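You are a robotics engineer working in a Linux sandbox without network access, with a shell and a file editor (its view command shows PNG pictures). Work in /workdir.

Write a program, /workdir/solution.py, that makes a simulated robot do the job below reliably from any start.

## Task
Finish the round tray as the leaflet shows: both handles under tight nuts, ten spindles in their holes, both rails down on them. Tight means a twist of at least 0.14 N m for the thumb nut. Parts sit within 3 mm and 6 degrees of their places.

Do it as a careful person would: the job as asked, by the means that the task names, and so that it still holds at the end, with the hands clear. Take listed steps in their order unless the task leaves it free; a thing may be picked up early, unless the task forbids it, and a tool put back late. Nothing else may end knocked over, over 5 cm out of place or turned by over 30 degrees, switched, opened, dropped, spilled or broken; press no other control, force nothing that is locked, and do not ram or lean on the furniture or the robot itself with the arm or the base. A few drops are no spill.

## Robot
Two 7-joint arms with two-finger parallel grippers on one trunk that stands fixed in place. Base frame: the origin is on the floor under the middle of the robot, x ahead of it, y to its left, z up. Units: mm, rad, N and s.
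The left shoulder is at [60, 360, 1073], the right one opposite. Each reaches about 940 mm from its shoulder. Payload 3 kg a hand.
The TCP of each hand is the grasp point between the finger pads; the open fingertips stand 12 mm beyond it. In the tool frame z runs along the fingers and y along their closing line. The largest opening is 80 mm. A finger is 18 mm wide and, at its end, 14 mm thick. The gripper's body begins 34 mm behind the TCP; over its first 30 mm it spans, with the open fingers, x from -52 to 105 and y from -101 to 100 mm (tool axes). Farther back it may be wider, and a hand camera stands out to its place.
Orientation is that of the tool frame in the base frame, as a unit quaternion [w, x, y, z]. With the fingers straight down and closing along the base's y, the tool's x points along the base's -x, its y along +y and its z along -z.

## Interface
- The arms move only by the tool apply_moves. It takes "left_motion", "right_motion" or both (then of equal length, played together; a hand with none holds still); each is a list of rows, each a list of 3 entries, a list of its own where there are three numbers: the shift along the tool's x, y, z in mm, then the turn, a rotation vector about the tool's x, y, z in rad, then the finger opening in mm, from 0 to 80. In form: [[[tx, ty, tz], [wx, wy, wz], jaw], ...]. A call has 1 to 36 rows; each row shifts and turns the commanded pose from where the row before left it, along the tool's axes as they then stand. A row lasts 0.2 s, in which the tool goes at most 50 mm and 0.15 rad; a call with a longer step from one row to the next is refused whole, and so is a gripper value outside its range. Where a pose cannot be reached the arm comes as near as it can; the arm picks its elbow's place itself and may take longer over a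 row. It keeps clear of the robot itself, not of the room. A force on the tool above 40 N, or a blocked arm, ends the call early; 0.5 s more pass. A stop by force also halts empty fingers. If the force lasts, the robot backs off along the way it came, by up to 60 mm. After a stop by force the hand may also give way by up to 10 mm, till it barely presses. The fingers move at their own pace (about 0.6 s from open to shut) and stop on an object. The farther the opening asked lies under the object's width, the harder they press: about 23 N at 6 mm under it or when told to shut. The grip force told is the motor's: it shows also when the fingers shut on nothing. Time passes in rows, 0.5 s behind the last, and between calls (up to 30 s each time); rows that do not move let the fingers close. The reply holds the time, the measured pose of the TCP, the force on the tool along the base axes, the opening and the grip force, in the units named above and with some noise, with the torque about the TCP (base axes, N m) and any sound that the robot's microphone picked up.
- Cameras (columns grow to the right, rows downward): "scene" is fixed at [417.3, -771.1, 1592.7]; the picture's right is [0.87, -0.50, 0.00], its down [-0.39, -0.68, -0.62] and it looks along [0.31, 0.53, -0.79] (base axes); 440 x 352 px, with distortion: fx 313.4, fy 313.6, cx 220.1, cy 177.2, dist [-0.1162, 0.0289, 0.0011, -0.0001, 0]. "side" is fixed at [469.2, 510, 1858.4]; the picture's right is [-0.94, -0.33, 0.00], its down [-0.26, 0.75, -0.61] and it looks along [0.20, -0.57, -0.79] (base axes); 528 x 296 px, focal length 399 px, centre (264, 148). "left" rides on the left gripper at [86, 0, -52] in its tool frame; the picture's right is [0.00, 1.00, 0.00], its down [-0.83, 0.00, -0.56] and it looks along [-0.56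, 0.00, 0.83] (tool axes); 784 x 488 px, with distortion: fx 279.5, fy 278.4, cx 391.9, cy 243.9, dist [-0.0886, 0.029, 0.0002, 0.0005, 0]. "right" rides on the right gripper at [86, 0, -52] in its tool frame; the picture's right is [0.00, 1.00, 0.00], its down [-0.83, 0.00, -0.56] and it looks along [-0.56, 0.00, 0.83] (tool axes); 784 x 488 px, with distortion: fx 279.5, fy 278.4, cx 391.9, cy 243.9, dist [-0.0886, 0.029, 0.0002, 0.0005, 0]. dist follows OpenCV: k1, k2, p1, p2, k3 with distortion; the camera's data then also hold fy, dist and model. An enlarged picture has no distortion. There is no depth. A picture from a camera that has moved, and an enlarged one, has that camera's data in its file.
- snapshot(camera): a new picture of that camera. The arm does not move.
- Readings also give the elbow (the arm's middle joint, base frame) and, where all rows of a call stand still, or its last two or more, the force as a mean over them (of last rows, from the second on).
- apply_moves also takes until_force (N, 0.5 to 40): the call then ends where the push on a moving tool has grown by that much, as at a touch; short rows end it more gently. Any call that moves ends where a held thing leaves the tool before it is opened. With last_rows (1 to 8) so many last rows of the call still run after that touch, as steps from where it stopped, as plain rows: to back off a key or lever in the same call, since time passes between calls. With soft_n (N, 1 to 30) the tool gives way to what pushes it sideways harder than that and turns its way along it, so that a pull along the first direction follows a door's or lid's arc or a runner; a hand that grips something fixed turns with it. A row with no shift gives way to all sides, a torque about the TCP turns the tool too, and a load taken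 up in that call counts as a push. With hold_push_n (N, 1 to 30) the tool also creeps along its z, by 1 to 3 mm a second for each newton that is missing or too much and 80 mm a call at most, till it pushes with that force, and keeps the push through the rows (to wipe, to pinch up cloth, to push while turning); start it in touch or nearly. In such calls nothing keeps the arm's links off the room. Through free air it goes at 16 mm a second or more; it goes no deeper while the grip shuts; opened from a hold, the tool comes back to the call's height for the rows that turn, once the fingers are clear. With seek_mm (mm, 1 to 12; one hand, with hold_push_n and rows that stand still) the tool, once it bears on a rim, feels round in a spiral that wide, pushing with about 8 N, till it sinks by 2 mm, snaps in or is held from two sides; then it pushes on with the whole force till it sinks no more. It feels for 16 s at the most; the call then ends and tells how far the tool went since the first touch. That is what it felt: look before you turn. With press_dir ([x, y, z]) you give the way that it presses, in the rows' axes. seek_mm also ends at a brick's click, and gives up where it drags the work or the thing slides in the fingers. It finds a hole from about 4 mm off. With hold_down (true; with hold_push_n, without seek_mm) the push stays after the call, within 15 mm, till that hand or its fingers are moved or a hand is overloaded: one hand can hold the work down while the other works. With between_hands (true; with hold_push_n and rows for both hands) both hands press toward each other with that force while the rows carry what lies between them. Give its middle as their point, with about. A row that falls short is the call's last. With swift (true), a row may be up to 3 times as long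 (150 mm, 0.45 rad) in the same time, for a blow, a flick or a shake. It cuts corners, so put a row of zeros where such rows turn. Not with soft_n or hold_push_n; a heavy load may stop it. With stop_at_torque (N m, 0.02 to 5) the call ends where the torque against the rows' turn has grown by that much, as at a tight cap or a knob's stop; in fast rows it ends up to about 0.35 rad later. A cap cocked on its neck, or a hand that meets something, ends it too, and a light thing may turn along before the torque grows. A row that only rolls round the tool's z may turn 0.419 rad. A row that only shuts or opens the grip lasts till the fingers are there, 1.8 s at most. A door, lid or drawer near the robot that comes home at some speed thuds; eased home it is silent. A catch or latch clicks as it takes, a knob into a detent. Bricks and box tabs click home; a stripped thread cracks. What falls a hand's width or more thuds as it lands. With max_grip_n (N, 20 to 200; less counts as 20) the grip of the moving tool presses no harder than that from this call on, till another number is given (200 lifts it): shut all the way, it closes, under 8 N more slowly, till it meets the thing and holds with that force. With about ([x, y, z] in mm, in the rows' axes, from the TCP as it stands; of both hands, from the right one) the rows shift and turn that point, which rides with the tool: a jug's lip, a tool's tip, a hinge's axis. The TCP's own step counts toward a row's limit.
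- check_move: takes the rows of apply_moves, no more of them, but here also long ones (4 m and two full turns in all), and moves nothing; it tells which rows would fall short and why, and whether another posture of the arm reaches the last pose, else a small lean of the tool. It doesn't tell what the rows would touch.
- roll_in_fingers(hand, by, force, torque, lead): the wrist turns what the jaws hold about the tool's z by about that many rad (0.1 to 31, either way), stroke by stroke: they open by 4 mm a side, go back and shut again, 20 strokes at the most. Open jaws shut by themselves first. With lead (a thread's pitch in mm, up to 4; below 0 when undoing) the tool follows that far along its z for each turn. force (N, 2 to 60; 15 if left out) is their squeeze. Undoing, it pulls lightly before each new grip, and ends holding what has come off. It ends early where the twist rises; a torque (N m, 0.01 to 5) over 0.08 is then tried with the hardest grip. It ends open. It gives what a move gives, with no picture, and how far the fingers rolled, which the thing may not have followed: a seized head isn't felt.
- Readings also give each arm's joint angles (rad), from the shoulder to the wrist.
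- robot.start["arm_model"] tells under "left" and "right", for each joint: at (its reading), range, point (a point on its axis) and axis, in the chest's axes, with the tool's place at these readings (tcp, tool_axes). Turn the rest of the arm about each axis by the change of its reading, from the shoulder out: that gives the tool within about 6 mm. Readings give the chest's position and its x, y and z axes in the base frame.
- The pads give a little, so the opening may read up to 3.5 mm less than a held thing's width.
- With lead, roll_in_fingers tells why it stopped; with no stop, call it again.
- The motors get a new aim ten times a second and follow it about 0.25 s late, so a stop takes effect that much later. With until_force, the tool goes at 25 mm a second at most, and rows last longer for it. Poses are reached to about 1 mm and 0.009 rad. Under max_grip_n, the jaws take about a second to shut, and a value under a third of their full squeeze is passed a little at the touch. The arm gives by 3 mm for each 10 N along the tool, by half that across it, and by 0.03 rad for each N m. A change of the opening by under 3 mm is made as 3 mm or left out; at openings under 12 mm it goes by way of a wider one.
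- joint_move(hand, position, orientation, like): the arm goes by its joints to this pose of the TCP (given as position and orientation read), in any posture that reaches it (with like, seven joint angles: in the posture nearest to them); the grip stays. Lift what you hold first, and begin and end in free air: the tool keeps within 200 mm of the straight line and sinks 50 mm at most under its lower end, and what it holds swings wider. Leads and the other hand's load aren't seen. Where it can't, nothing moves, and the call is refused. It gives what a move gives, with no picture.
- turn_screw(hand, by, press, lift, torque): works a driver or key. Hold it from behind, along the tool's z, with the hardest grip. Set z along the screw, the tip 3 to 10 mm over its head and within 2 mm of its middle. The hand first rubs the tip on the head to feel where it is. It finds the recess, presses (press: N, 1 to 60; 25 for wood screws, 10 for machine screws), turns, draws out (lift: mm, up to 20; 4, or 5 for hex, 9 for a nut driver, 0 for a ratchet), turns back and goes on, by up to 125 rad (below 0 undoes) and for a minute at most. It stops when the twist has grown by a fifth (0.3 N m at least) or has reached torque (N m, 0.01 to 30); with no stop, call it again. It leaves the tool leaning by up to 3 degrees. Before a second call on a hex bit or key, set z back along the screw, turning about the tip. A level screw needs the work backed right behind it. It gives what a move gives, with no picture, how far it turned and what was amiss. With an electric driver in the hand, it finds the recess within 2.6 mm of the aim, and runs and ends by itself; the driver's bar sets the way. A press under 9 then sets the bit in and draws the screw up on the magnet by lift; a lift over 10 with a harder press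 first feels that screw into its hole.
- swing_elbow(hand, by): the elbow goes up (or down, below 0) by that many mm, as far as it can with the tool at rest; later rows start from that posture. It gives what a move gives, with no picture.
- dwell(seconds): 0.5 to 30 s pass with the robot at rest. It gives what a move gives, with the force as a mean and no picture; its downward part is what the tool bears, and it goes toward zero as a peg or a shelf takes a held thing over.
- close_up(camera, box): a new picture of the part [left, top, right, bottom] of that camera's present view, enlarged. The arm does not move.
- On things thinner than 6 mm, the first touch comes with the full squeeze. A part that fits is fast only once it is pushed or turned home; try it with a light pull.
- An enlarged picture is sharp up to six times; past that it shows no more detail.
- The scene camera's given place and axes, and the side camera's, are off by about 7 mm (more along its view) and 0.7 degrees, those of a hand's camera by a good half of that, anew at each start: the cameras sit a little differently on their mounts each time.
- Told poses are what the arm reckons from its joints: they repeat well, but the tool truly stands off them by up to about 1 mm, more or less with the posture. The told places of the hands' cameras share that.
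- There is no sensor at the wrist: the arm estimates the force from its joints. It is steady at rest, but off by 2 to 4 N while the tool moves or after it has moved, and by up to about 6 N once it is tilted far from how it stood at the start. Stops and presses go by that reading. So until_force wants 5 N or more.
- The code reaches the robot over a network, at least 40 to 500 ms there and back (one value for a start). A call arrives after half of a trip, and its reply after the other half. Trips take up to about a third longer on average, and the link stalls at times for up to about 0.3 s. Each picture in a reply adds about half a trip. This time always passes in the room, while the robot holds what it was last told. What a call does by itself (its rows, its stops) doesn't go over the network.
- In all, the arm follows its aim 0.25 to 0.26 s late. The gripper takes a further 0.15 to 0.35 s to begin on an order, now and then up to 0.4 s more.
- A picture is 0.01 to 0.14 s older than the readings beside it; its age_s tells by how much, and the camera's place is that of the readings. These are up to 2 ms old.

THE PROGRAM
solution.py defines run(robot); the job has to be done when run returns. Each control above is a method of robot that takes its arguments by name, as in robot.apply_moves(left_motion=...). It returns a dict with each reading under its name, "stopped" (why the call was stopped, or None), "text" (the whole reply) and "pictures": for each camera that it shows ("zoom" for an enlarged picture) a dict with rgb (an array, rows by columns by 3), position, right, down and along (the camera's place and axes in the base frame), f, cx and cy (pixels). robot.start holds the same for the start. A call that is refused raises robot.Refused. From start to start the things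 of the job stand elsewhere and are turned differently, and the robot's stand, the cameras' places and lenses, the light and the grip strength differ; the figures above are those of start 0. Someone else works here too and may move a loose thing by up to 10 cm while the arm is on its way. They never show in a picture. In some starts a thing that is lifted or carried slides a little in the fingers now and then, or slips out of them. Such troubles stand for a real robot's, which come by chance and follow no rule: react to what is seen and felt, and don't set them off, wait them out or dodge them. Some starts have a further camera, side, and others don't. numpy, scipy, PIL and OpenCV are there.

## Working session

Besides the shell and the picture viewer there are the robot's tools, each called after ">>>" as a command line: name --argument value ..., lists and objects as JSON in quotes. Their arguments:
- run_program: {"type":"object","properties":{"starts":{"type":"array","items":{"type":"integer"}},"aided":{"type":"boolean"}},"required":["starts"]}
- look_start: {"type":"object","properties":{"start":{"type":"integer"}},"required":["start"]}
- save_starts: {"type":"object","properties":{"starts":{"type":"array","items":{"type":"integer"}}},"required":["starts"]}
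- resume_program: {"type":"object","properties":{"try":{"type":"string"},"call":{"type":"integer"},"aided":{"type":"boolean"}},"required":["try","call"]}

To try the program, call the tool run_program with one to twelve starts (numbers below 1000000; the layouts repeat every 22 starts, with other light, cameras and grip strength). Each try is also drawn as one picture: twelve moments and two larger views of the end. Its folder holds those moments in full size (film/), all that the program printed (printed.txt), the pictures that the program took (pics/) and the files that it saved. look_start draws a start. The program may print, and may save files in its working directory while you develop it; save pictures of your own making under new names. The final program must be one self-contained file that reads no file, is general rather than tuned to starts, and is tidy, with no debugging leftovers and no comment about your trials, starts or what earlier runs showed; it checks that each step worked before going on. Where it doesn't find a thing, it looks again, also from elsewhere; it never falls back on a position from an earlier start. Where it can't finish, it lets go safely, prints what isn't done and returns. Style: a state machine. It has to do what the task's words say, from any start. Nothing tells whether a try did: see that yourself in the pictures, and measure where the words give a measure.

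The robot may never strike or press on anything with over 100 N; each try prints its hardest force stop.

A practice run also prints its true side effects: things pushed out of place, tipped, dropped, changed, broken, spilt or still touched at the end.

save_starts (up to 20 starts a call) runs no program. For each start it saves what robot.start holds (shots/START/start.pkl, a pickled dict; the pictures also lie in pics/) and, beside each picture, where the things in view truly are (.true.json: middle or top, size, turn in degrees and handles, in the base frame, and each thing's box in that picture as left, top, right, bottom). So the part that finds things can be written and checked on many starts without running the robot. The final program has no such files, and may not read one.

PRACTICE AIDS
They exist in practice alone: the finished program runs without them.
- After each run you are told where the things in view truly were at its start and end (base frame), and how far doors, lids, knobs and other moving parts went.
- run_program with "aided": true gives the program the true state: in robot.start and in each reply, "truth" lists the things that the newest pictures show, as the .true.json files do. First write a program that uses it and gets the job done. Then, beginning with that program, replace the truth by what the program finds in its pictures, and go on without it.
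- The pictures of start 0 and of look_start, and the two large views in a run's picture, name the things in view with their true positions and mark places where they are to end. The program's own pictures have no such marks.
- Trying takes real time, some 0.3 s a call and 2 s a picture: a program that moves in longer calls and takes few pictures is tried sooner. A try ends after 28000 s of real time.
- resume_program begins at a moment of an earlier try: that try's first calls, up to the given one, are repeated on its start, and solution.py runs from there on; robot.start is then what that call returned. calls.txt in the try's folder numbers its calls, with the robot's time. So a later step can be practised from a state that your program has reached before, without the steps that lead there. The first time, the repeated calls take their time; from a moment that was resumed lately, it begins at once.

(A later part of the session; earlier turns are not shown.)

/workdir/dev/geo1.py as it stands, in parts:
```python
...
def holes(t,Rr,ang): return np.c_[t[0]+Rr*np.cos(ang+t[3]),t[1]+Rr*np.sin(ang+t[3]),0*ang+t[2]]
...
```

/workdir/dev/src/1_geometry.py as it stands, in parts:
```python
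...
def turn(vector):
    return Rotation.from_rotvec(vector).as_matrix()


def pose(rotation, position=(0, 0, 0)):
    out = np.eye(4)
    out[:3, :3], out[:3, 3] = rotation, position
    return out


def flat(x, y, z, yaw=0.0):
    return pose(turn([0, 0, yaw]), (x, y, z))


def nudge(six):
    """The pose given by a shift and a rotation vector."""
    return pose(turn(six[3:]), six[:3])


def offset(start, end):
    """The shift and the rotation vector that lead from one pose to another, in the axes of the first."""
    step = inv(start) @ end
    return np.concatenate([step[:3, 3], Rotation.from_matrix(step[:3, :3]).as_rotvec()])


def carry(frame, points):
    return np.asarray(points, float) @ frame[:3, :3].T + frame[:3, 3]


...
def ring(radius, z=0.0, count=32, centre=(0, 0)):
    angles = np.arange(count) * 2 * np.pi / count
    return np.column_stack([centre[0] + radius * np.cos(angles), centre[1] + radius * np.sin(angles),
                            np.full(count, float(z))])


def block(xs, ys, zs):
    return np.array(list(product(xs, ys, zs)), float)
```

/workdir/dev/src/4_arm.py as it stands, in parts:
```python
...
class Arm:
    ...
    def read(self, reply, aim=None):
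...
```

View /tmp/s.png

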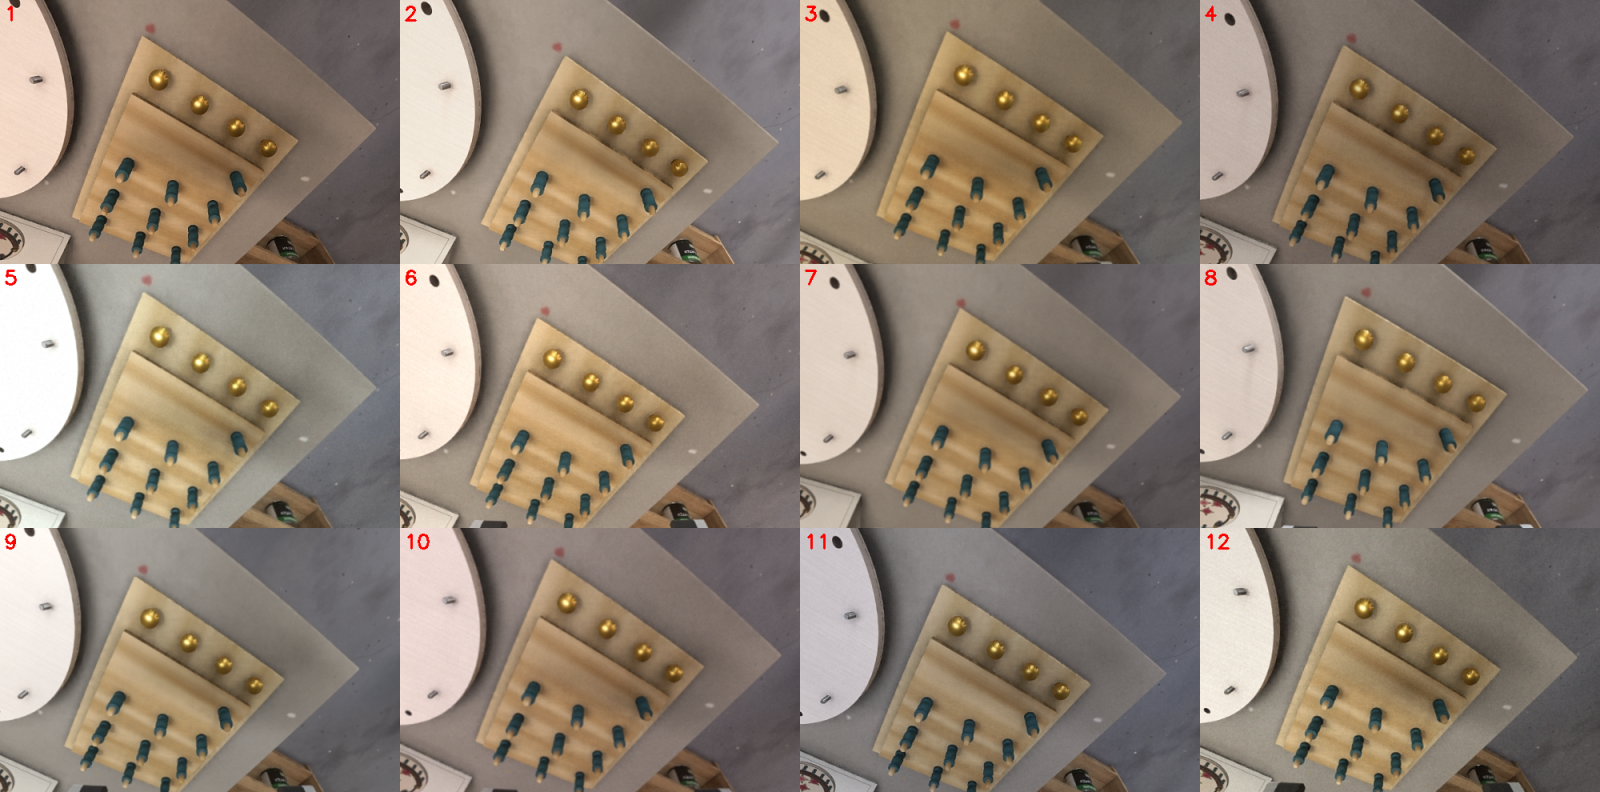

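View /tmp/t.png

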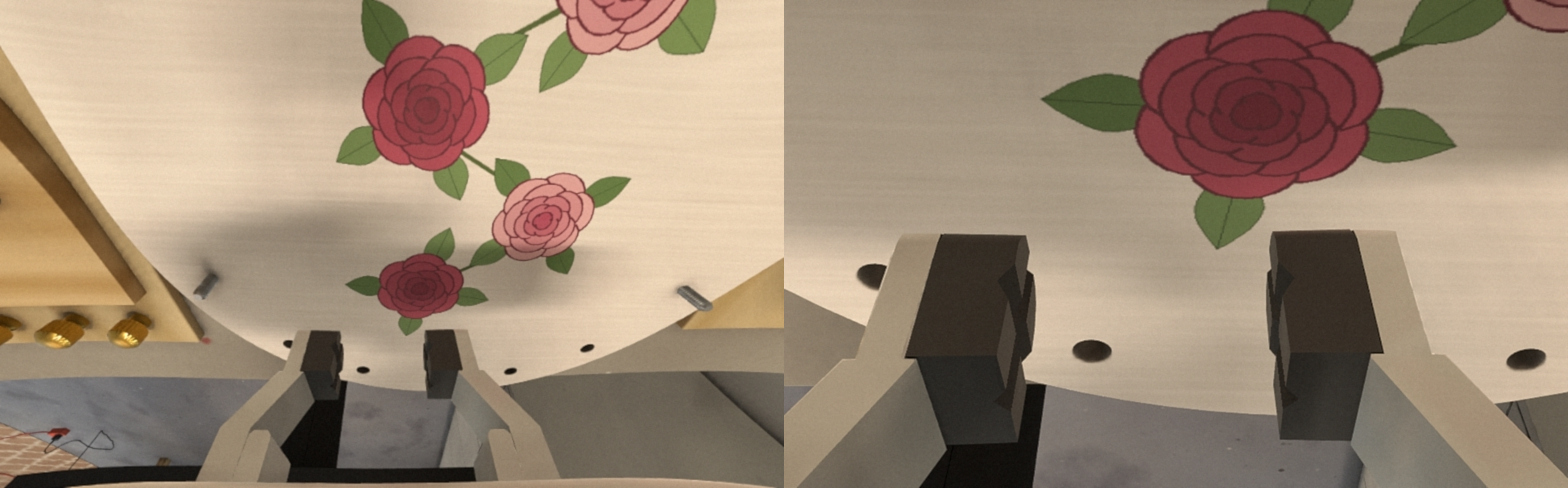

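```bash
cd /workdir && cat > dev/src/2_vision.py <<'E'
# ---------------------------------------------------------------- seeing

CAMERA = pose(turn([0, -np.arcsin(0.5626), 0]) @ turn([0, 0, np.pi / 2]), (86.5, 0, -52.15))


class Shape:
    """Convex solids and level rims. Each has a tone: the mix of red, green and blue that falls at its outline.

    A solid with no tone only hides what is behind it."""

    def __init__(self, solids=(), rims=()):
        self.solids, self.rims = list(solids), list(rims)

    def clouds(self, where):
        return [carry(where, cloud) for cloud, _ in self.solids]


def finger_clouds(opening):
    """The fingers as convex solids in the tool's axes."""
    half, clouds = opening / 2, []
    for side in (1, -1):
        clouds.append(block((-10, 10), (side * (half - 0.3), side * (half + 15)), (-11, 11.5)))
        clouds.append(np.vstack([block((-10, 10), (side * (half + 6), side * (half + 16)), (-8,)),
                                 block((-12, 12), (side * (half + 12), side * (half + 28)), (-28, -45))]))
    return clouds


class View:
    """A picture of the hand camera. The mount tells how the camera truly sits, against its told place."""

    def __init__(self, picture, mount, opening):
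        u, _, vt = np.linalg.svd(np.column_stack([picture[axis] for axis in ('right', 'down', 'along')]))
        self.told = pose(u @ vt, picture['position'])
        self.tool = self.told @ inv(CAMERA)
        self.focal = np.array([picture['f'], picture.get('fy', picture['f'])])
        self.centre = np.array([picture['cx'], picture['cy']])
        self.dist = np.array(picture.get('dist', np.zeros(5)), float)
        self.rgb = np.asarray(picture['rgb'], np.float32)
        self.fingers = [carry(self.tool, cloud) for cloud in finger_clouds(opening)]
        self.remount(mount)

    def remount(self, mount):
        self.mount = mount
        self.inward = inv(self.told @ nudge(mount))

    def depth(self, points):
        return carry(self.inward, points)[..., 2]

    def project(self, points):
        inside = carry(self.inward, points)
        x, y = (np.clip(inside[..., k] / np.maximum(inside[..., 2], 1.0), -8, 8) for k in (0, 1))
        k1, k2, p1, p2, k3 = self.dist
        r2 = np.minimum(x * x + y * y, 4.0)
        gain = 1 + r2 * (k1 + r2 * (k2 + r2 * k3))
        bent = np.stack([x * gain + 2 * p1 * x * y + p2 * (r2 + 2 * x * x),
                         y * gain + 2 * p2 * x * y + p1 * (r2 + 2 * y * y)], -1)
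        return bent * self.focal + self.centre

    def clear_of(self, clouds, margin):
        """A mask that is 1 where none of the convex clouds shows, nor the picture's border."""
        mask = np.zeros(self.rgb.shape[:2], np.uint8)
        mask[3:-3, 3:-3] = 1
        for cloud in clouds:
            cv2.fillConvexPoly(mask, cv2.convexHull((self.project(cloud) * 16).astype(np.int32)), 0, shift=4)
        return cv2.erode(mask, np.ones((2 * margin + 1,) * 2, np.uint8))


def sample(image, pixels, way=cv2.INTER_LINEAR):
    pixels = np.atleast_2d(pixels[..., 0]).astype(np.float32), np.atleast_2d(pixels[..., 1]).astype(np.float32)
    return cv2.remap(image, *pixels, way, borderMode=cv2.BORDER_CONSTANT)


def lit(mask, pixels):
    return sample(mask, pixels, cv2.INTER_NEAREST)[0] > 0 if len(pixels) else np.zeros(0, bool)


def outline(view, shape, where, spacing=4.0):
    """The points of a shape that lie on its outline in a view, with the outline's normals and tones there."""
    clouds, pieces = shape.clouds(where), []
    beside = view.clear_of(clouds, 0)
    for (cloud, tone), placed in zip(shape.solids, clouds):
        if tone is None:
            continue
        pixels = view.project(placed)
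        order = cv2.convexHull(pixels.astype(np.float32), returnPoints=False).ravel()
        sides = pixels[np.roll(order, -1)] - pixels[order]
        lengths = np.maximum(norm(sides, axis=1), 1e-9)
        ends = np.cumsum(lengths)
        marks = np.arange(spacing / 2, min(ends[-1], 4000), spacing)
        side = np.searchsorted(ends, marks)
        share = ((ends[side] - marks) / lengths[side])[:, None]
        points = cloud[order[side]] * share + cloud[np.roll(order, -1)[side]] * (1 - share)
        normals = sides[side, ::-1] * (1, -1) / lengths[side, None]
        pieces.append((points, normals, tone, lit(beside, view.project(carry(where, points)) + 1.5 * normals)))
    if shape.rims:
        level = shape.rims[0][0][0, 2]
        bare = view.clear_of([c for (own, _), c in zip(shape.solids, clouds) if own[:, 2].min() > level - 0.5], 1)
    for loop, tone in shape.rims:
        pixels = view.project(carry(where, loop))
        along = np.roll(pixels, -1, 0) - np.roll(pixels, 1, 0)
        normals = along[:, ::-1] * (1, -1) / np.maximum(norm(along, axis=1), 1e-9)[:, None]
        pieces.append((loop, normals * np.sign(((pixels - pixels.mean(0)) * normals).sum()), tone, lit(bare, pixels)))
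    return [np.vstack(column) for column in zip(*[(points[keep], normals[keep], np.tile(tone, (keep.sum(), 1)))
                                                  for points, normals, tone, keep in pieces])]


def edges(view, pixels, normals, tones, reach):
    """How far along each normal the edge lies at which the tone falls, and whether there is one."""
    step = max(0.4, reach / 16)
    half = int(np.ceil(reach / step)) + 3
    offsets = np.arange(-half, half + 1) * step
    across = normals[:, ::-1] * (1, -1)
    lines = pixels[:, None] + offsets[None, :, None] * normals[:, None]
    last = np.array(view.rgb.shape[1::-1]) - 2.5
    colour = sum(sample(view.rgb, np.clip(lines + shift * across[:, None], 1.5, last), cv2.INTER_CUBIC)
                 for shift in (-1, 0, 1)) / 3
    level = (colour * tones[:, None]).sum(2)
    fall = (level[:, :-4] + level[:, 1:-3] - level[:, 3:-1] - level[:, 4:]) / (6 * step)
    offsets = offsets[2:-2]
    peak = (fall[:, 1:-1] >= fall[:, :-2]) & (fall[:, 1:-1] > fall[:, 2:])
    merit = peak * fall[:, 1:-1] * (1 - 0.5 * (offsets[1:-1] / (reach + step)) ** 2)
    best, rows = merit.argmax(1) + 1, np.arange(len(pixels))
    before, top, after = (fall[rows, best + k] for k in (-1, 0, 1))
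    between = np.clip(0.5 * (before - after) / np.minimum(before - 2 * top + after, -1e-6), -1, 1)
    return offsets[best] + step * between, merit.max(1) > 0.6 + 0.012 * colour.mean(2).max(1)


def fit(views, shape, guess, spread, reach=3.0, hiders=(), play=None):
    """Moves the guess, within its spread along and about its own axes, till its outline lies on the edges.

    Edges are sought within reach mm at first. With play, the views' mount is moved too, within that spread.
    Returns the pose and the share of the outline that the pictures bear out."""
    spread = np.maximum(np.concatenate([spread, () if play is None else play]), 1e-6)
    change, share, mount = np.zeros(len(spread)), 0.0, views[0].mount
    masks = [view.clear_of([*view.fingers, *hiders], 2) for view in views]

    def placed(values):
        if play is not None:
            for view in views:
                view.remount(mount + values[6:])
        return guess @ nudge(values[:6])

    def misses(values):
        where = placed(values)
        return np.concatenate([(view.project(carry(where, points)) * normals).sum(1) - edge
                               for view, points, normals, edge in seen])

    for span in [*np.geomspace(reach, 0.6, 6), 0.6]:
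        where, seen, found, width = placed(change), [], [], []
        for view, mask in zip(views, masks):
            points, normals, tones = outline(view, shape, where)
            pixels, depths = view.project(carry(where, points)), view.depth(carry(where, points))
            keep = lit(mask, pixels) & (depths > 20)
            if keep.sum() >= 6:
                band = max(span * view.focal[0] / np.median(depths[keep]), 1.5)
                offsets, clear = edges(view, pixels[keep], normals[keep], tones[keep], band)
                seen.append((view, points[keep], normals[keep], (pixels * normals).sum(1)[keep] + offsets))
                found.append(clear)
                width.append(np.full(len(clear), band))
        if not seen:
            return guess, 0.0
        found, width, miss = np.concatenate(found), np.concatenate(width), misses(change)
        slope = np.column_stack([(misses(change + 1e-4 * unit) - miss) / 1e-4 for unit in np.eye(len(change))])
        step = np.zeros(len(change))
        for softness in (1.0, 0.5, 0.3, 0.3):
            weight = found / (1 + ((miss + slope @ step) / (softness * width)) ** 2) ** 2 / (0.8 * width) ** 2
            step = np.linalg.solve(slope.T @ (slope * weight[:, None]) + np.diag(spread ** -2.0),
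                                   -slope.T @ (weight * miss) - change / spread ** 2)
        change = change + step
        share = float(np.mean(found & (abs(miss + slope @ step) < 0.6 * width)))
    return placed(change), share


class Plan:
    """Level cuts through the room round a point, each telling how much the views show of a tint there."""

    def __init__(self, views, tint, middle, half, pitch):
        self.pitch, self.cuts = pitch, {}
        steps = np.arange(-half, half + pitch, pitch)
        self.grid = np.stack(np.meshgrid(middle[0] + steps, middle[1] + steps, indexing='ij'), -1)
        self.sources = [(view, tint(view.rgb).astype(np.float32), view.clear_of(view.fingers, 3)) for view in views]

    def cut(self, z):
        z = 2 * round(z / 2)
        if z not in self.cuts:
            points = np.dstack([self.grid, np.full(self.grid.shape[:2], z)])
            total, weights = 0.0, 0.0
            for view, image, mask in self.sources:
                pixels, rays = view.project(points), points - view.told[:3, 3]
                steep = np.clip(-rays[..., 2] / norm(rays, axis=-1) - 0.45, 0, 0.3)
                weight = sample(mask, pixels, cv2.INTER_NEAREST) * steep
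                total, weights = total + weight * sample(image, pixels), weights + weight
            self.cuts[z] = (total / np.maximum(weights, 0.15)).astype(np.float32)
        return self.cuts[z]

    def mean_at(self, points):
        """For each place of the grid, the mean tint at these points, whose x and y count from that place."""
        size, total = len(self.grid), np.zeros(self.grid.shape[:2], np.float32)
        for x, y, z in points:
            i, j = round(x / self.pitch), round(y / self.pitch)
            total[max(-i, 0):size - max(i, 0), max(-j, 0):size - max(j, 0)] += \
                self.cut(z)[max(i, 0):size - max(-i, 0), max(j, 0):size - max(-j, 0)]
        return total / len(points)

    def matches(self, stencils, least, apart):
        """The places where a stencil fits, best first. A stencil is a pose, points within it and points round it."""
        best, which = np.zeros(self.grid.shape[:2], np.float32), np.zeros(self.grid.shape[:2], int)
        for index, (frame, within, around) in enumerate(stencils):
            score = self.mean_at(carry(frame, within)) - self.mean_at(carry(frame, around))
            which[score > best] = index
            best = np.maximum(best, score)
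        while best.max() > least:
            spot = np.unravel_index(best.argmax(), best.shape)
            yield flat(*self.grid[spot], 0) @ stencils[which[spot]][0], best[spot]
            best[norm(self.grid - self.grid[spot], axis=-1) < apart] = 0


E
cat > dev/src/3_parts.py <<'E'
# ---------------------------------------------------------------- the kit

DARK, PALE = (-0.33, -0.34, -0.33), (0.33, 0.34, 0.33)
TEAL, BRASS, PIN = (-1.0, 0.4, 0.0), (0.35, 0.0, -1.0), (0.6, 0.0, -1.0)

# The tray's own frame lies in the middle of its top, with x toward the far row of holes.
TRAY_RADIUS, TRAY_HEIGHT, HOLE_RING = 160.0, 39.0, 143.0
ROW = np.radians([-40, -20, 0, 20, 40])
HOLES = [(side * HOLE_RING * np.cos(angle), side * HOLE_RING * np.sin(angle)) for side in (1, -1) for angle in ROW]
TRAY_RIMS = [(ring(4.25, 0, 24, hole), DARK) for hole in HOLES] + [(ring(TRAY_RADIUS, 0, 200), PALE)]


def turned(profile, tone):
    return [(np.vstack([ring(*lower), ring(*upper)]), tone) for lower, upper in zip(profile, profile[1:])]


def spindle_shape(lower_pin):
    """About its middle, along z."""
    half = [(8, 0), (7.8, 3.7), (6.45, 10.3), (7.95, 12), (7.95, 17)]
    pin = [(4, 17), (4, 27), (3, 28)]
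    solids = turned(half, TEAL) + turned([(r, -z) for r, z in half], TEAL) + turned(pin, None)
    return Shape(solids + (turned([(r, -z) for r, z in pin], PIN) if lower_pin else []))


def handle_shape():
    """From the middle between its feet, along x."""
    solids = [(np.vstack([ring(10.9, z, 32, (side * x, 0)) for z in (0, 2.5) for x in (36, 59)]), DARK)
              for side in (1, -1)]
    path = [(34, 2.5, 0)] + [(15 + 19 * np.cos(a), 14.3 + 19 * np.sin(a), a) for a in np.linspace(0, np.pi / 2, 5)]
    path += [(-x, z, np.pi - a) for x, z, a in path[::-1]]
    hoops = [carry(pose(turn([0, -a, 0]), (x, 0, z)), ring(5, 0, 16)) for x, z, a in path]
    solids += [(np.vstack(pair), DARK) for pair in zip(hoops, hoops[1:])]
    return Shape(solids, [(ring(3.75, 2.5, 24, (side * 58, 0)), PALE) for side in (1, -1)])


def rail_shape():
    """From under its middle hole, with x out of the bend."""
    def at(angle, radius=HOLE_RING):
        return radius * np.cos(angle) - HOLE_RING, radius * np.sin(angle)

    angles = np.radians(np.linspace(-42, 42, 17))
    cuts = [np.array([(*at(a, HOLE_RING + w), z) for w in (-9.9, 9.9) for z in (0.7, 13.3)]) for a in angles]
    solids = [(np.vstack(pair), DARK) for pair in zip(cuts, cuts[1:])]
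    solids += [(np.vstack([ring(9.9, z, 32, at(a)) for z in (0.7, 13.3)]), DARK) for a in angles[[0, -1]]]
    return Shape(solids, [(ring(4.7, 13.5, 24, at(a)), DARK) for a in ROW])


def nut_shape():
    """From its underside, along z."""
    return Shape(turned([(7, 0), (7, 4.5), (10, 7.5), (10, 17), (6.5, 20), (1, 21)], BRASS))


def ramp(value, low, high):
    return np.clip((value - low) / (high - low), 0, 1)


def ratio(rgb, upper, lower):
    return np.log((rgb[..., upper] + 8) / (rgb[..., lower] + 8))


def white(rgb):
    return rgb[..., 2] / 255


def black(rgb):
    return ramp(rgb.max(-1), 90, 50)


def brown(rgb):
    return ramp(rgb.mean(-1), 115, 85) * ramp(ratio(rgb, 0, 1), 0.08, 0.2)


def teal(rgb):
    return ramp(ratio(rgb, 1, 0), 0.0, 0.25) * ramp(ratio(rgb, 2, 1), -0.4, -0.25)


def brass(rgb):
    return ramp(np.minimum(ratio(rgb, 0, 2), ratio(rgb, 1, 2)), 0.6, 0.95)


E
cat > dev/off.py <<'E'
import pickle,time,glob,sys
for f in ('1_geometry','2_vision','3_parts'): exec(open(f'/workdir/dev/src/{f}.py').read())
np.set_printoptions(precision=2,suppress=True,linewidth=220)
def load(s):
    log,tr=pickle.load(open(f'/workdir/runs/022_start{s}/views.pkl','rb'))
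    return [View(l[1],np.zeros(6),l[3]) for l in log],tr
def six(T): o=offset(np.eye(4),T); return np.r_[o[:3],np.degrees(o[3:])]
def draw(view,items,up=1):
    img=cv2.resize(view.rgb[:,:,::-1].astype(np.uint8),None,fx=up,fy=up,interpolation=cv2.INTER_CUBIC)
    for shape,where in items:
        p,n,t=outline(view,shape,where)
        for u,v in (view.project(carry(where,p))+.5)*up-.5: cv2.circle(img,(int(u*16),int(v*16)),14,(0,255,0),-1,cv2.LINE_AA,4)
    return img
E
cat > /tmp/t1.py <<'E'
exec(open('/workdir/dev/off.py').read())
TRAY=Shape(rims=TRAY_RIMS)
def find_tray(views,middle,levels):
    plan=Plan(views,white,middle,420,5)
    st=[(flat(0,0,z),ring(153,0,36),ring(167,0,36)) for z in levels]
    for T,sc in plan.matches(st,0.08,100):
        yaws=np.radians(np.arange(-90,90,1.0))
        pts=np.array([carry(T@flat(0,0,0,a),np.c_[HOLES,np.zeros(10)]) for a in yaws])
        return T,sc,yaws,pts
out={}
for s in range(1,13):
    V,tr=load(s); t=tr[0]; t=[x for x in tr if 'tray' in x['name']][0]; t0=time.time()
    T,sc,yaws,pts=find_tray(V[:2],(750,-300),range(640,900,10))
    T,sh=fit(V[2:6],Shape(rims=TRAY_RIMS[-1:]),T,[10,10,10,0,0,0],reach=14)
    pts=np.array([carry(T@flat(0,0,0,a),np.c_[HOLES,np.zeros(10)]) for a in yaws])
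    dark=sum(sample(cv2.GaussianBlur(v.rgb.mean(2),(0,0),3)-255,v.project(pts)).sum(1) for v in V[2:6])
    T=T@flat(0,0,0,yaws[dark.argmin()]); t1=time.time()
    res=[]
    for vs in (V[2:6],V[2:9]):
        for v in vs: v.remount(np.zeros(6))
        T2,sh2=fit(vs,TRAY,T,[5,5,5,0,0,.03],reach=8,play=[3,3,3,.01,.01,.01])
        T2,sh2=fit(vs,TRAY,T2,[5,5,5,0,0,.03],reach=2,play=[3,3,3,.01,.01,.01])
        m=vs[0].mount; res.append((six(T2)[[0,1,2,5]]-[*t['centre'][:2],759,t['yaw']+90],round(sh2,2)))
    print(s,'%.2f %.2f'%(sc,sh),res,m[:3],np.degrees(m[3:]),'%.1f %.1f'%(t1-t0,time.time()-t1))
    out[s]=(m,T2)
pickle.dump(out,open('/tmp/cal.pkl','wb'))
E
python3 /tmp/t1.py
```

```text
1 0.43 0.33 [(array([-0.19, -1.09,  3.03, -0.05]), 1.0), (array([-0.22, -1.08,  0.34, -0.05]), 1.0)] [ 4.47 -0.78  2.73] [-0.2   0.29  0.07] 0.4 0.9
2 0.43 0.48 [(array([ 0.21, -0.43,  8.01,  0.  ]), 1.0), (array([ 0.18, -0.53,  0.55, -0.08]), 1.0)] [-1.48 -5.82  4.43] [-0.2  -0.12  0.01] 0.4 0.9
3 0.39 0.35 [(array([-0.92,  0.46,  1.71,  0.65]), 1.0), (array([-0.93,  0.4 ,  0.73, -0.01]), 1.0)] [3.97 0.72 0.4 ] [ 0.14 -0.03  0.61] 0.4 0.9
4 0.37 0.47 [(array([0.71, 0.43, 4.32, 0.75]), 1.0), (array([0.74, 0.4 , 1.08, 0.5 ]), 1.0)] [ 0.96 -3.3   2.55] [-0.3   0.09  0.26] 0.3 0.9
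5 0.44 0.37 [(array([ 0.43, -0.62,  2.92,  0.25]), 1.0), (array([ 0.48, -0.63,  0.65,  0.44]), 1.0)] [-3.06 -1.02  1.98] [-0.   -0.13  0.02] 0.3 0.9
6 0.41 0.39 [(array([-0.39,  0.33, -4.29,  0.49]), 1.0), (array([-0.39,  0.33,  0.76, -0.06]), 1.0)] [ 2.77  1.07 -7.42] [-0.    0.09  0.4 ] 0.3 0.9
7 0.47 0.53 [(array([-0.69,  0.69, -0.88, -0.45]), 0.98), (array([-0.74,  0.81, -0.77, -0.68]), 0.98)] [ 0.33 -1.03 -1.9 ] [ 0.17 -0.18  0.15] 0.3 0.8
8 0.40 0.29 [(array([-1.1 , -0.99,  0.09, -0.44]), 1.0), (array([-1.12, -0.96,  0.18, -0.21]), 1.0)] [-6.1   0.56  0.55] [-0.25  0.16  0.17] 0.3 0.9
9 0.40 0.53 [(array([ 0.42,  0.37, -2.33, -0.06]), 1.0), (array([0.36, 0.41, 0.13, 0.31]), 1.0)] [ 0.47  0.85 -2.32] [-0.19  0.28 -0.27] 0.3 0.9
10 0.42 0.36 [(array([-0.21,  0.82,  0.12, -1.02]), 0.96), (array([-0.23,  0.84,  1.18, -0.37]), 0.99)] [-5.81  1.63 -0.76] [ 0.29  0.25 -0.2 ] 0.3 0.9
11 0.42 0.45 [(array([ 0.52, -0.22,  1.44,  0.5 ]), 1.0), (array([ 0.5 , -0.18,  1.1 ,  0.54]), 1.0)] [-0.8  -2.24 -2.35] [-0.18 -0.28 -0.25] 0.3 0.9
12 0.47 0.51 [(array([ 0.24,  0.21, -2.04, -0.59]), 1.0), (array([ 0.21,  0.14,  0.22, -0.35]), 1.0)] [-0.55  4.38  1.12] [ 0.17  0.36 -0.15] 0.3 0.9
```

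```bash
cd /workdir && cat >> dev/src/3_parts.py <<'E'
@dataclass
class Kind:
    name: str
    shape: Shape            # as it shows where it rests
    held: Shape             # as it shows in the air
    tint: object            # tells for each pixel how like the part's colour it is
    rests: list             # how it can rest on a level: a pose, and the turns about the vertical that differ
    apart: float            # the least distance between two of them
    grip: tuple             # where the TCP goes, in its own axes
    width: float            # the opening that is read when it is held
    jaw: float              # the opening with which it is approached and let go
    entry: float            # how far over its seat it first meets it

    def stencils(self, rest, turns, levels):
        """For each level and turn: its pose, the middles of its solids, and points close round its footprint."""
        clouds = [cloud for cloud, tone in self.shape.solids if tone is not None]
        within = np.array([cloud.mean(0) for cloud in clouds])
        footprint = np.full((300, 300), 255, np.uint8)
        for cloud in clouds:
            cv2.fillConvexPoly(footprint, cv2.convexHull((carry(rest, cloud)[:, :2] + 150).round().astype(np.int32)), 0)
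        grown = (cv2.distanceTransform(footprint, cv2.DIST_L2, 5) < 6).astype(np.uint8)
        border = cv2.findContours(grown, cv2.RETR_EXTERNAL, cv2.CHAIN_APPROX_NONE)[0][0][:, 0] - 150.0
        border = border[::max(len(border) // 20, 8)]
        middles = carry(rest, within)
        nearest = norm(border[:, None] - middles[None, :, :2], axis=2).argmin(1)
        around = carry(inv(rest), np.column_stack([border, middles[nearest, 2]]))
        return [(flat(0, 0, level, yaw) @ rest, within, around) for level in levels for yaw in turns]


def every(degrees, span):
    return np.radians(np.arange(0, span, degrees))


HANDLE = Kind('handle', handle_shape(), handle_shape(), black, apart=25, grip=(0, 0, 34), width=9.4, jaw=30, entry=15,
              rests=[(flat(0, 0, 0), every(5, 180)), (nudge([0, 0, 11, 1.75, 0, 0]), every(6, 360))])
NUT = Kind('nut', nut_shape(), nut_shape(), brass, apart=18, grip=(0, 0, 17), width=19.3, jaw=31, entry=5,
           rests=[(flat(0, 0, 0), [0]), (nudge([0, 0, 10, 0, np.pi / 2, 0]), every(30, 360))])
SPINDLE = Kind('spindle', spindle_shape(False), spindle_shape(True), teal, apart=15, grip=(0, 0, 12), width=15.1,
               jaw=28, entry=11, rests=[(flat(0, 0, 17), [0]), (nudge([0, 0, 8, 0, np.pi / 2, 0]), every(15, 180))])
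RAIL = Kind('rail', rail_shape(), rail_shape(), brown, apart=22, grip=(0, 0, 15.5), width=20.2, jaw=32, entry=11,
            rests=[(flat(0, 0, 0), every(4, 360))])


E
cat > /tmp/t2.py <<'E'
exec(open('/workdir/dev/off.py').read())
cal=pickle.load(open('/tmp/cal.pkl','rb'))
for s in map(int,sys.argv[1:]):
    V,tr=load(s); m,T=cal[s]
    for v in V: v.remount(m)
    table=T[2,3]-TRAY_HEIGHT; levels=table+np.array([0,9,21,39])
    ims=[]
    for kind,vs in ((HANDLE,V[15:]),(RAIL,V[15:]),(NUT,V[11:15]),(SPINDLE,V[11:15])):
        t0=time.time()
        plan=Plan(vs,kind.tint,vs[0].tool[:3,3],280,2.5); ims.append(plan.cut(table+{'handle':10,'rail':16,'nut':21,'spindle':38}[kind.name]))
        res=[]
        for P,sc in plan.matches(kind.stencils(*kind.rests[0],levels),0.25,kind.apart):
            if len(res)>=14: break
            Q,sh=fit(vs,kind.shape,P,[3,3,5,0,0,.05*(len(kind.rests[0][1])>1)],reach=5,hiders=[carry(T,np.vstack([ring(160,0,64),ring(160,-12,64)]))] if P[2,3]<table+25+17*(kind is SPINDLE) else [])
            d=min([np.linalg.norm(np.array(t['centre'][:2])-Q[:2,3]) for t in tr if kind.name in t['name']])
            res.append('%.2f/%.2f/%.1f/d%.1f'%(sc,sh,Q[2,3]-table,d))
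        print(s,kind.name,'%.1fs'%(time.time()-t0),' '.join(res))
    cv2.imwrite('/tmp/s.png',cv2.resize(np.hstack(ims)*255,None,fx=1.7,fy=1.7))
E
python3 /tmp/t2.py 1 2 3
```

```text
1 handle 3.7s 0.97/0.93/8.8/d1.0 0.96/0.93/8.8/d0.7 0.64/0.29/9.0/d24.5 0.57/0.24/0.2/d68.3 0.57/0.26/2.4/d82.9 0.55/0.36/7.8/d116.4 0.54/0.33/9.5/d25.8 0.54/0.20/-1.7/d279.0 0.52/0.22/0.5/d49.3 0.51/0.34/9.7/d24.1 0.50/0.22/21.2/d26.0 0.50/0.25/-2.3/d102.2 0.49/0.30/3.0/d28.0 0.49/0.19/20.4/d255.1
1 rail 3.5s 0.67/0.56/7.6/d92.1 0.67/0.55/10.4/d115.8 0.62/0.61/10.5/d78.5 0.62/0.54/10.7/d139.0 0.59/0.51/9.4/d161.5 0.56/0.55/10.6/d83.3 0.52/0.41/17.9/d15.5 0.51/0.56/9.8/d97.2 0.50/0.53/8.6/d191.9 0.47/0.36/33.2/d98.3 0.46/0.28/7.7/d36.6 0.46/0.56/1.3/d117.3 0.46/0.31/7.9/d29.8 0.45/0.44/18.8/d14.3
1 nut 0.7s 0.86/0.82/8.4/d0.9 0.85/0.70/9.0/d51.1 0.78/0.89/9.3/d101.1 0.67/0.83/9.2/d151.1
1 spindle 1.9s 0.93/0.93/37.6/d1.2 0.91/0.96/37.4/d1.2 0.90/0.95/37.3/d1.1 0.87/0.92/37.4/d1.1 0.85/0.94/37.6/d1.2 0.84/0.70/25.1/d1.1 0.80/0.98/37.7/d1.4 0.79/0.69/24.4/d1.2 0.76/0.97/37.9/d1.3 0.73/0.95/37.4/d1.2 0.71/0.61/28.2/d9.9 0.64/0.41/26.8/d11.1 0.63/0.39/16.9/d8.1 0.62/0.40/26.8/d11.2
2 handle 3.3s 0.94/0.91/8.1/d0.5 0.93/0.94/8.0/d0.3 0.60/0.26/9.6/d26.4 0.59/0.31/7.6/d21.2 0.56/0.28/1.5/d83.2 0.55/0.24/1.6/d73.5 0.54/0.18/-1.5/d263.0 0.54/0.28/6.0/d30.9 0.52/0.20/18.6/d32.9 0.51/0.19/1.1/d74.0 0.50/0.33/8.4/d117.5 0.49/0.22/-3.6/d101.6 0.48/0.20/1.4/d47.1 0.48/0.12/9.1/d238.2
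2 rail 3.5s 0.56/0.33/21.1/d19.8 0.49/0.52/20.6/d85.1 0.49/0.45/7.5/d33.2 0.45/0.55/7.4/d120.4 0.45/0.29/6.9/d34.1 0.45/0.56/8.4/d83.7 0.44/0.52/18.8/d98.4 0.43/0.96/7.9/d18.0 0.43/0.26/19.4/d54.9 0.43/0.53/7.8/d145.9 0.42/0.25/10.9/d48.9 0.39/0.63/5.9/d92.1 0.39/0.47/7.6/d34.0 0.39/0.37/7.6/d78.4
2 nut 0.6s 0.78/0.82/8.5/d0.3 0.78/0.86/9.1/d50.3 0.74/0.77/8.9/d100.3 0.65/0.86/9.0/d150.3
2 spindle 1.7s 0.90/0.94/37.6/d0.8 0.89/0.92/37.6/d1.2 0.84/0.93/37.4/d0.9 0.83/0.70/26.9/d0.3 0.83/0.95/37.5/d1.0 0.79/0.99/37.6/d0.3 0.78/0.96/37.6/d0.9 0.77/0.98/37.6/d0.9 0.76/0.69/24.0/d0.8 0.74/0.59/28.6/d10.0 0.69/0.95/37.5/d0.7 0.67/0.33/28.4/d9.6 0.63/0.42/28.2/d9.7 0.63/0.38/24.7/d12.9
3 handle 3.3s 0.95/0.96/8.1/d0.8 0.95/0.93/8.3/d0.4 0.63/0.28/6.5/d28.4 0.62/0.29/8.2/d21.9 0.58/0.26/9.1/d24.5 0.58/0.28/8.9/d27.2 0.56/0.29/0.3/d69.6 0.52/0.31/-3.4/d107.1 0.51/0.21/2.8/d147.8 0.50/0.23/1.1/d68.1 0.49/0.33/11.1/d79.7 0.49/0.30/-1.6/d317.1 0.49/0.22/-5.4/d51.2 0.48/0.35/11.3/d71.7
3 rail 3.5s 0.53/0.60/22.1/d74.8 0.50/0.55/21.4/d66.3 0.49/0.50/19.0/d104.3 0.48/0.38/12.8/d18.8 0.47/0.56/23.0/d71.4 0.46/0.23/6.0/d35.4 0.45/0.47/11.0/d137.4 0.43/0.60/19.8/d88.1 0.42/0.63/-0.8/d95.8 0.40/0.22/6.7/d35.5 0.40/0.72/8.0/d49.7 0.40/0.29/37.2/d83.1 0.39/0.29/-1.8/d31.7 0.39/0.93/8.1/d18.8
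3 nut 0.6s 0.85/0.87/9.0/d49.8 0.80/0.82/8.6/d0.5 0.79/0.93/9.1/d99.7 0.75/0.83/9.0/d149.9
3 spindle 1.8s 0.96/0.96/37.7/d0.4 0.91/0.97/37.1/d0.3 0.91/0.97/37.4/d0.4 0.89/0.69/22.3/d0.3 0.87/0.67/26.0/d0.5 0.87/0.75/30.7/d0.4 0.86/0.98/38.0/d0.4 0.82/1.00/37.7/d0.7 0.80/0.99/37.6/d0.5 0.73/0.69/23.9/d0.2 0.71/0.58/27.6/d9.3 0.69/0.34/25.3/d9.5 0.64/0.43/18.4/d7.2 0.62/0.38/25.6/d11.9[ WARN:0@10.201] global loadsave.cpp:1063 imwrite_ Unsupported depth image for selected encoder is fallbacked to CV_8U.
```

View /tmp/s.png

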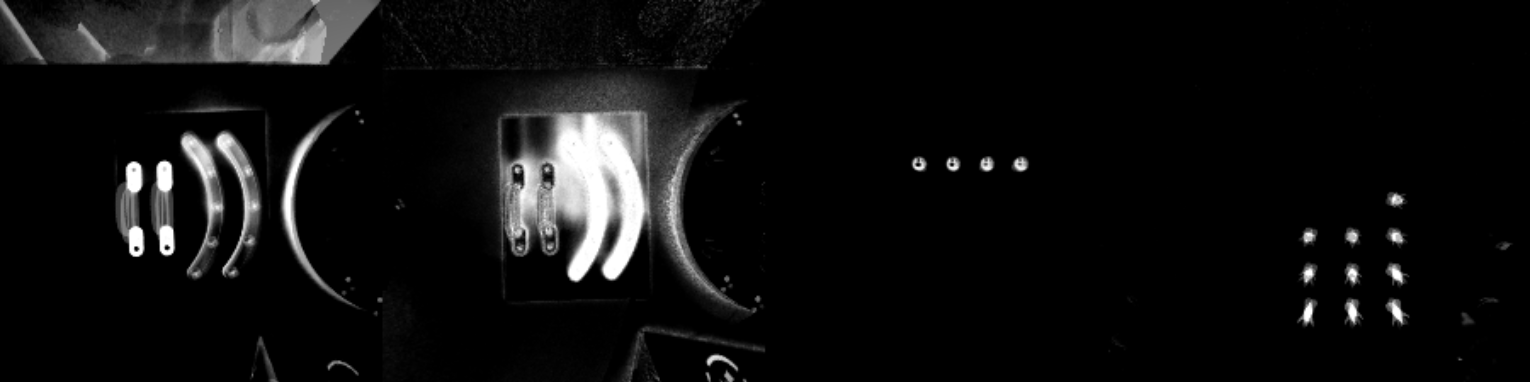

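```bash
cd /workdir && python3 - <<'E'
import re
p='dev/src/3_parts.py'; s=open(p).read()
a=s.index('def black(rgb)'); b=s.index('def teal(rgb)')
s=s[:a]+'''def dark(rgb):
    green = cv2.GaussianBlur(rgb[..., 1], (0, 0), 1) + 1
    return ramp(green / cv2.morphologyEx(green, cv2.MORPH_CLOSE, np.ones((61, 61))), 0.8, 0.45)


'''+s[b:]
s=s.replace("handle_shape(), black,","handle_shape(), dark,").replace("rail_shape(), brown,","rail_shape(), dark,")
open(p,'w').write(s)
E
cat > /tmp/t2.py <<'E'
exec(open('/workdir/dev/off.py').read())
cal=pickle.load(open('/tmp/cal.pkl','rb'))
for s in map(int,sys.argv[1:]):
    V,tr=load(s); m,T=cal[s]
    for v in V: v.remount(m)
    table=T[2,3]-TRAY_HEIGHT; levels=table+np.array([0,9,21,39])
    for kind,vs,N in ((HANDLE,V[15:],2),(RAIL,V[15:],2),(NUT,V[11:15],4),(SPINDLE,V[11:15],10)):
        vs=[vs[0],vs[1],vs[3]] if s%2 else vs
        t0=time.time()
        plan=Plan(vs,kind.tint,vs[0].tool[:3,3],280,2.5)
        c=sorted([m for l in levels for m in plan.matches(kind.stencils(*kind.rests[0],[l]),0.4,kind.apart)],key=lambda m:-m[1])
        good=[];bad=[];n=0
        for P,sc in c:
            if len(good)>=N or n>30: break
            if any(norm(g[0][:2,3]-P[:2,3])<kind.apart for g in good): continue
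            Q,sh=fit(vs,kind.shape,P,[3,3,5,0,0,.05*(len(kind.rests[0][1])>1)],reach=5,hiders=[carry(T,np.vstack([ring(160,0,64),ring(160,-12,64)]))] if P[2,3]<table+25+17*(kind is SPINDLE) else []); n+=1
            (good if sh>(0.6 if kind is NUT else 0.8) else bad).append((Q,sc,sh))
        g=np.array([(sc,sh,Q[2,3]-table) for Q,sc,sh in good]).reshape(-1,3)
        print(s,kind.name,'%.1fs'%(time.time()-t0),len(good),'of',n,'min',g.min(0),'zmax %.1f'%g[:,2].max(),'bad',np.array([b[1:] for b in bad]).reshape(-1,2).max(0,initial=0))
E
python3 /tmp/t2.py 1 2 3 4 5 6 7 8 9 10 11 12 | sort -k2,2 -s
```

```text
1 handle 1.0s 2 of 2 min [0.92 0.9  9.11] zmax 9.2 bad [0. 0.]
2 handle 1.2s 2 of 2 min [0.92 0.91 8.05] zmax 8.1 bad [0. 0.]
3 handle 1.0s 2 of 2 min [0.9  0.94 7.65] zmax 7.7 bad [0. 0.]
4 handle 1.3s 2 of 2 min [0.92 0.92 8.5 ] zmax 8.5 bad [0. 0.]
5 handle 1.0s 2 of 2 min [0.88 0.9  7.85] zmax 8.1 bad [0. 0.]
6 handle 1.2s 2 of 2 min [0.94 0.94 8.15] zmax 8.2 bad [0. 0.]
7 handle 1.1s 2 of 2 min [0.9  0.94 7.81] zmax 7.9 bad [0. 0.]
8 handle 1.2s 2 of 2 min [0.91 0.92 8.43] zmax 8.6 bad [0. 0.]
9 handle 1.0s 2 of 2 min [0.91 0.91 8.23] zmax 8.3 bad [0. 0.]
10 handle 1.2s 2 of 2 min [0.93 0.97 7.33] zmax 7.3 bad [0. 0.]
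11 handle 1.1s 2 of 2 min [0.9  0.91 8.43] zmax 8.5 bad [0. 0.]
12 handle 1.2s 2 of 2 min [0.92 0.94 8.34] zmax 8.4 bad [0. 0.]
1 nut 1.0s 3 of 11 min [0.63 0.82 8.86] zmax 9.1 bad [0.85 0.52]
2 nut 0.7s 4 of 4 min [0.65 0.77 8.47] zmax 9.1 bad [0. 0.]
3 nut 0.5s 4 of 4 min [0.71 0.79 8.4 ] zmax 9.1 bad [0. 0.]
4 nut 0.9s 4 of 6 min [0.58 0.77 8.52] zmax 9.1 bad [0.67 0.56]
5 nut 0.8s 4 of 8 min [0.42 0.64 5.16] zmax 8.9 bad [0.5  0.52]
6 nut 0.9s 3 of 7 min [0.61 0.88 8.76] zmax 8.9 bad [0.7  0.44]
7 nut 0.8s 4 of 8 min [0.55 0.82 7.99] zmax 9.1 bad [0.64 0.47]
8 nut 0.8s 4 of 5 min [0.51 0.79 8.66] zmax 9.3 bad [0.53 0.44]
9 nut 0.7s 3 of 7 min [0.49 0.86 8.17] zmax 9.0 bad [0.59 0.57]
10 nut 0.8s 4 of 6 min [0.51 0.82 7.76] zmax 8.3 bad [0.71 0.35]
11 nut 0.7s 2 of 7 min [0.41 0.85 8.43] zmax 9.2 bad [0.67 0.47]
12 nut 1.2s 3 of 10 min [0.57 0.8  8.92] zmax 9.1 bad [0.86 0.56]
1 rail 3.8s 2 of 20 min [0.66 0.87 8.52] zmax 8.7 bad [0.82 0.63]
2 rail 4.6s 2 of 18 min [0.68 0.9  7.83] zmax 7.9 bad [0.81 0.56]
3 rail 2.9s 2 of 13 min [0.74 0.88 7.92] zmax 8.0 bad [0.83 0.6 ]
4 rail 1.9s 2 of 5 min [0.76 0.91 8.3 ] zmax 8.3 bad [0.8  0.59]
5 rail 3.1s 2 of 14 min [0.73 0.87 7.96] zmax 8.1 bad [0.82 0.67]
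6 rail 3.1s 2 of 11 min [0.76 0.93 8.11] zmax 8.2 bad [0.8 0.6]
7 rail 2.8s 2 of 12 min [0.72 0.87 8.28] zmax 8.4 bad [0.83 0.61]
8 rail 2.8s 2 of 9 min [0.74 0.94 8.64] zmax 8.6 bad [0.79 0.52]
9 rail 2.6s 2 of 11 min [0.74 0.89 8.21] zmax 8.3 bad [0.84 0.53]
10 rail 3.9s 2 of 15 min [0.71 0.92 7.51] zmax 7.7 bad [0.82 0.55]
11 rail 1.9s 2 of 6 min [0.76 0.91 8.24] zmax 8.3 bad [0.81 0.57]
12 rail 4.7s 2 of 19 min [0.71 0.89 8.3 ] zmax 8.3 bad [0.82 0.62]
1 spindle 1.5s 10 of 13 min [ 0.77  0.92 37.26] zmax 39.9 bad [0.88 0.69]
2 spindle 1.8s 10 of 12 min [ 0.69  0.92 37.35] zmax 37.8 bad [0.83 0.7 ]
3 spindle 2.6s 7 of 26 min [ 0.72  0.85 18.61] zmax 38.0 bad [0.92 0.78]
4 spindle 1.9s 10 of 13 min [ 0.7   0.93 37.13] zmax 37.6 bad [0.84 0.73]
5 spindle 2.9s 8 of 30 min [ 0.74  0.87 17.47] zmax 38.0 bad [0.9  0.74]
6 spindle 1.7s 10 of 11 min [ 0.72  0.93 34.76] zmax 37.4 bad [0.76 0.73]
7 spindle 1.5s 10 of 13 min [ 0.78  0.9  18.48] zmax 37.9 bad [0.86 0.69]
8 spindle 1.8s 10 of 12 min [ 0.73  0.92 37.28] zmax 37.9 bad [0.87 0.78]
9 spindle 1.4s 10 of 12 min [ 0.76  0.95 20.02] zmax 40.2 bad [0.79 0.68]
10 spindle 1.8s 10 of 12 min [ 0.75  0.96 37.21] zmax 37.6 bad [0.9  0.69]
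11 spindle 1.7s 10 of 17 min [ 0.7   0.81 28.16] zmax 40.0 bad [0.83 0.71]
12 spindle 1.8s 10 of 13 min [ 0.7   0.93 37.39] zmax 37.8 bad [0.79 0.74]
```

```bash
cd /workdir && cat > /tmp/t3.py <<'E'
exec(open('/workdir/dev/off.py').read())
cal=pickle.load(open('/tmp/cal.pkl','rb'))
rows=[]
for s in (1,11,12):
    V,tr=load(s); m,T=cal[s]
    for v in V: v.remount(m)
    t=[x for x in tr if 'nut' in x['name']][0]; row=[]
    for k in (0,3):
      P=flat(t['centre'][0],t['centre'][1]-50*k,729); Q,sh=fit(V[11:15],NUT.shape,P,[3,3,1,0,0,0],reach=2); print(s,k,six(Q)[:3],sh,[round(fit([v],NUT.shape,Q,[.1,.1,.1,0,0,0],reach=.6)[1],2) for v in V[11:15]])
      for v in V[11:15]:
        u,w=(v.project(Q[:3,3]+[0,0,10])*4).astype(int); im=np.pad(draw(v,[(NUT.shape,Q)],4),((100,100),(100,100),(0,0))); u=np.clip(u,0,3100);w=np.clip(w,0,1900)
        row.append(im[w:w+200,u:u+200])
    rows.append(np.hstack(row))
log=pickle.load(open('runs/011_start0/log_right.pkl','rb')); print([(i,l[0]) for i,l in enumerate(log)])
z=[l for l in log if l[0] in('nut','hover','above','rolled') and 'dist' not in l[1]][:4]
rows.append(np.hstack([cv2.resize(l[1]['rgb'][:,:,::-1],(400,250)) for l in z]))
cv2.imwrite('/tmp/s.png',np.vstack(rows))
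E
python3 /tmp/t3.py
```

```text
1 0 [652.08 109.04 728.94] 0.8248587570621468 [0.69, 0.91, 0.89, 0.85]
1 3 [652.01 -41.17 729.34] 0.8313253012048193 [0.78, 0.93, 0.91, 0.7]
11 0 [651.91 110.31 729.66] 0.8187134502923976 [0.78, 0.72, 0.92, 0.86]
11 3 [652.61 -39.93 729.59] 0.89375 [0.91, 0.91, 0.9, 0.86]
12 0 [651.94 110.41 729.08] 0.8670520231213873 [0.8, 0.88, 0.87, 0.91]
12 3 [651.92 -39.76 729.25] 0.8121212121212121 [0.81, 0.85, 0.83, 0.75]
[(0, 'tray'), (1, 'handle'), (2, 'hover'), (3, 'down'), (4, 'handle'), (5, 'hover'), (6, 'down'), (7, 'dragged'), (8, 'tray'), (9, 'nut'), (10, 'hover'), (11, 'hover'), (12, 'above'), (13, 'on'), (14, 'rolled'), (15, 'rolled')]
```

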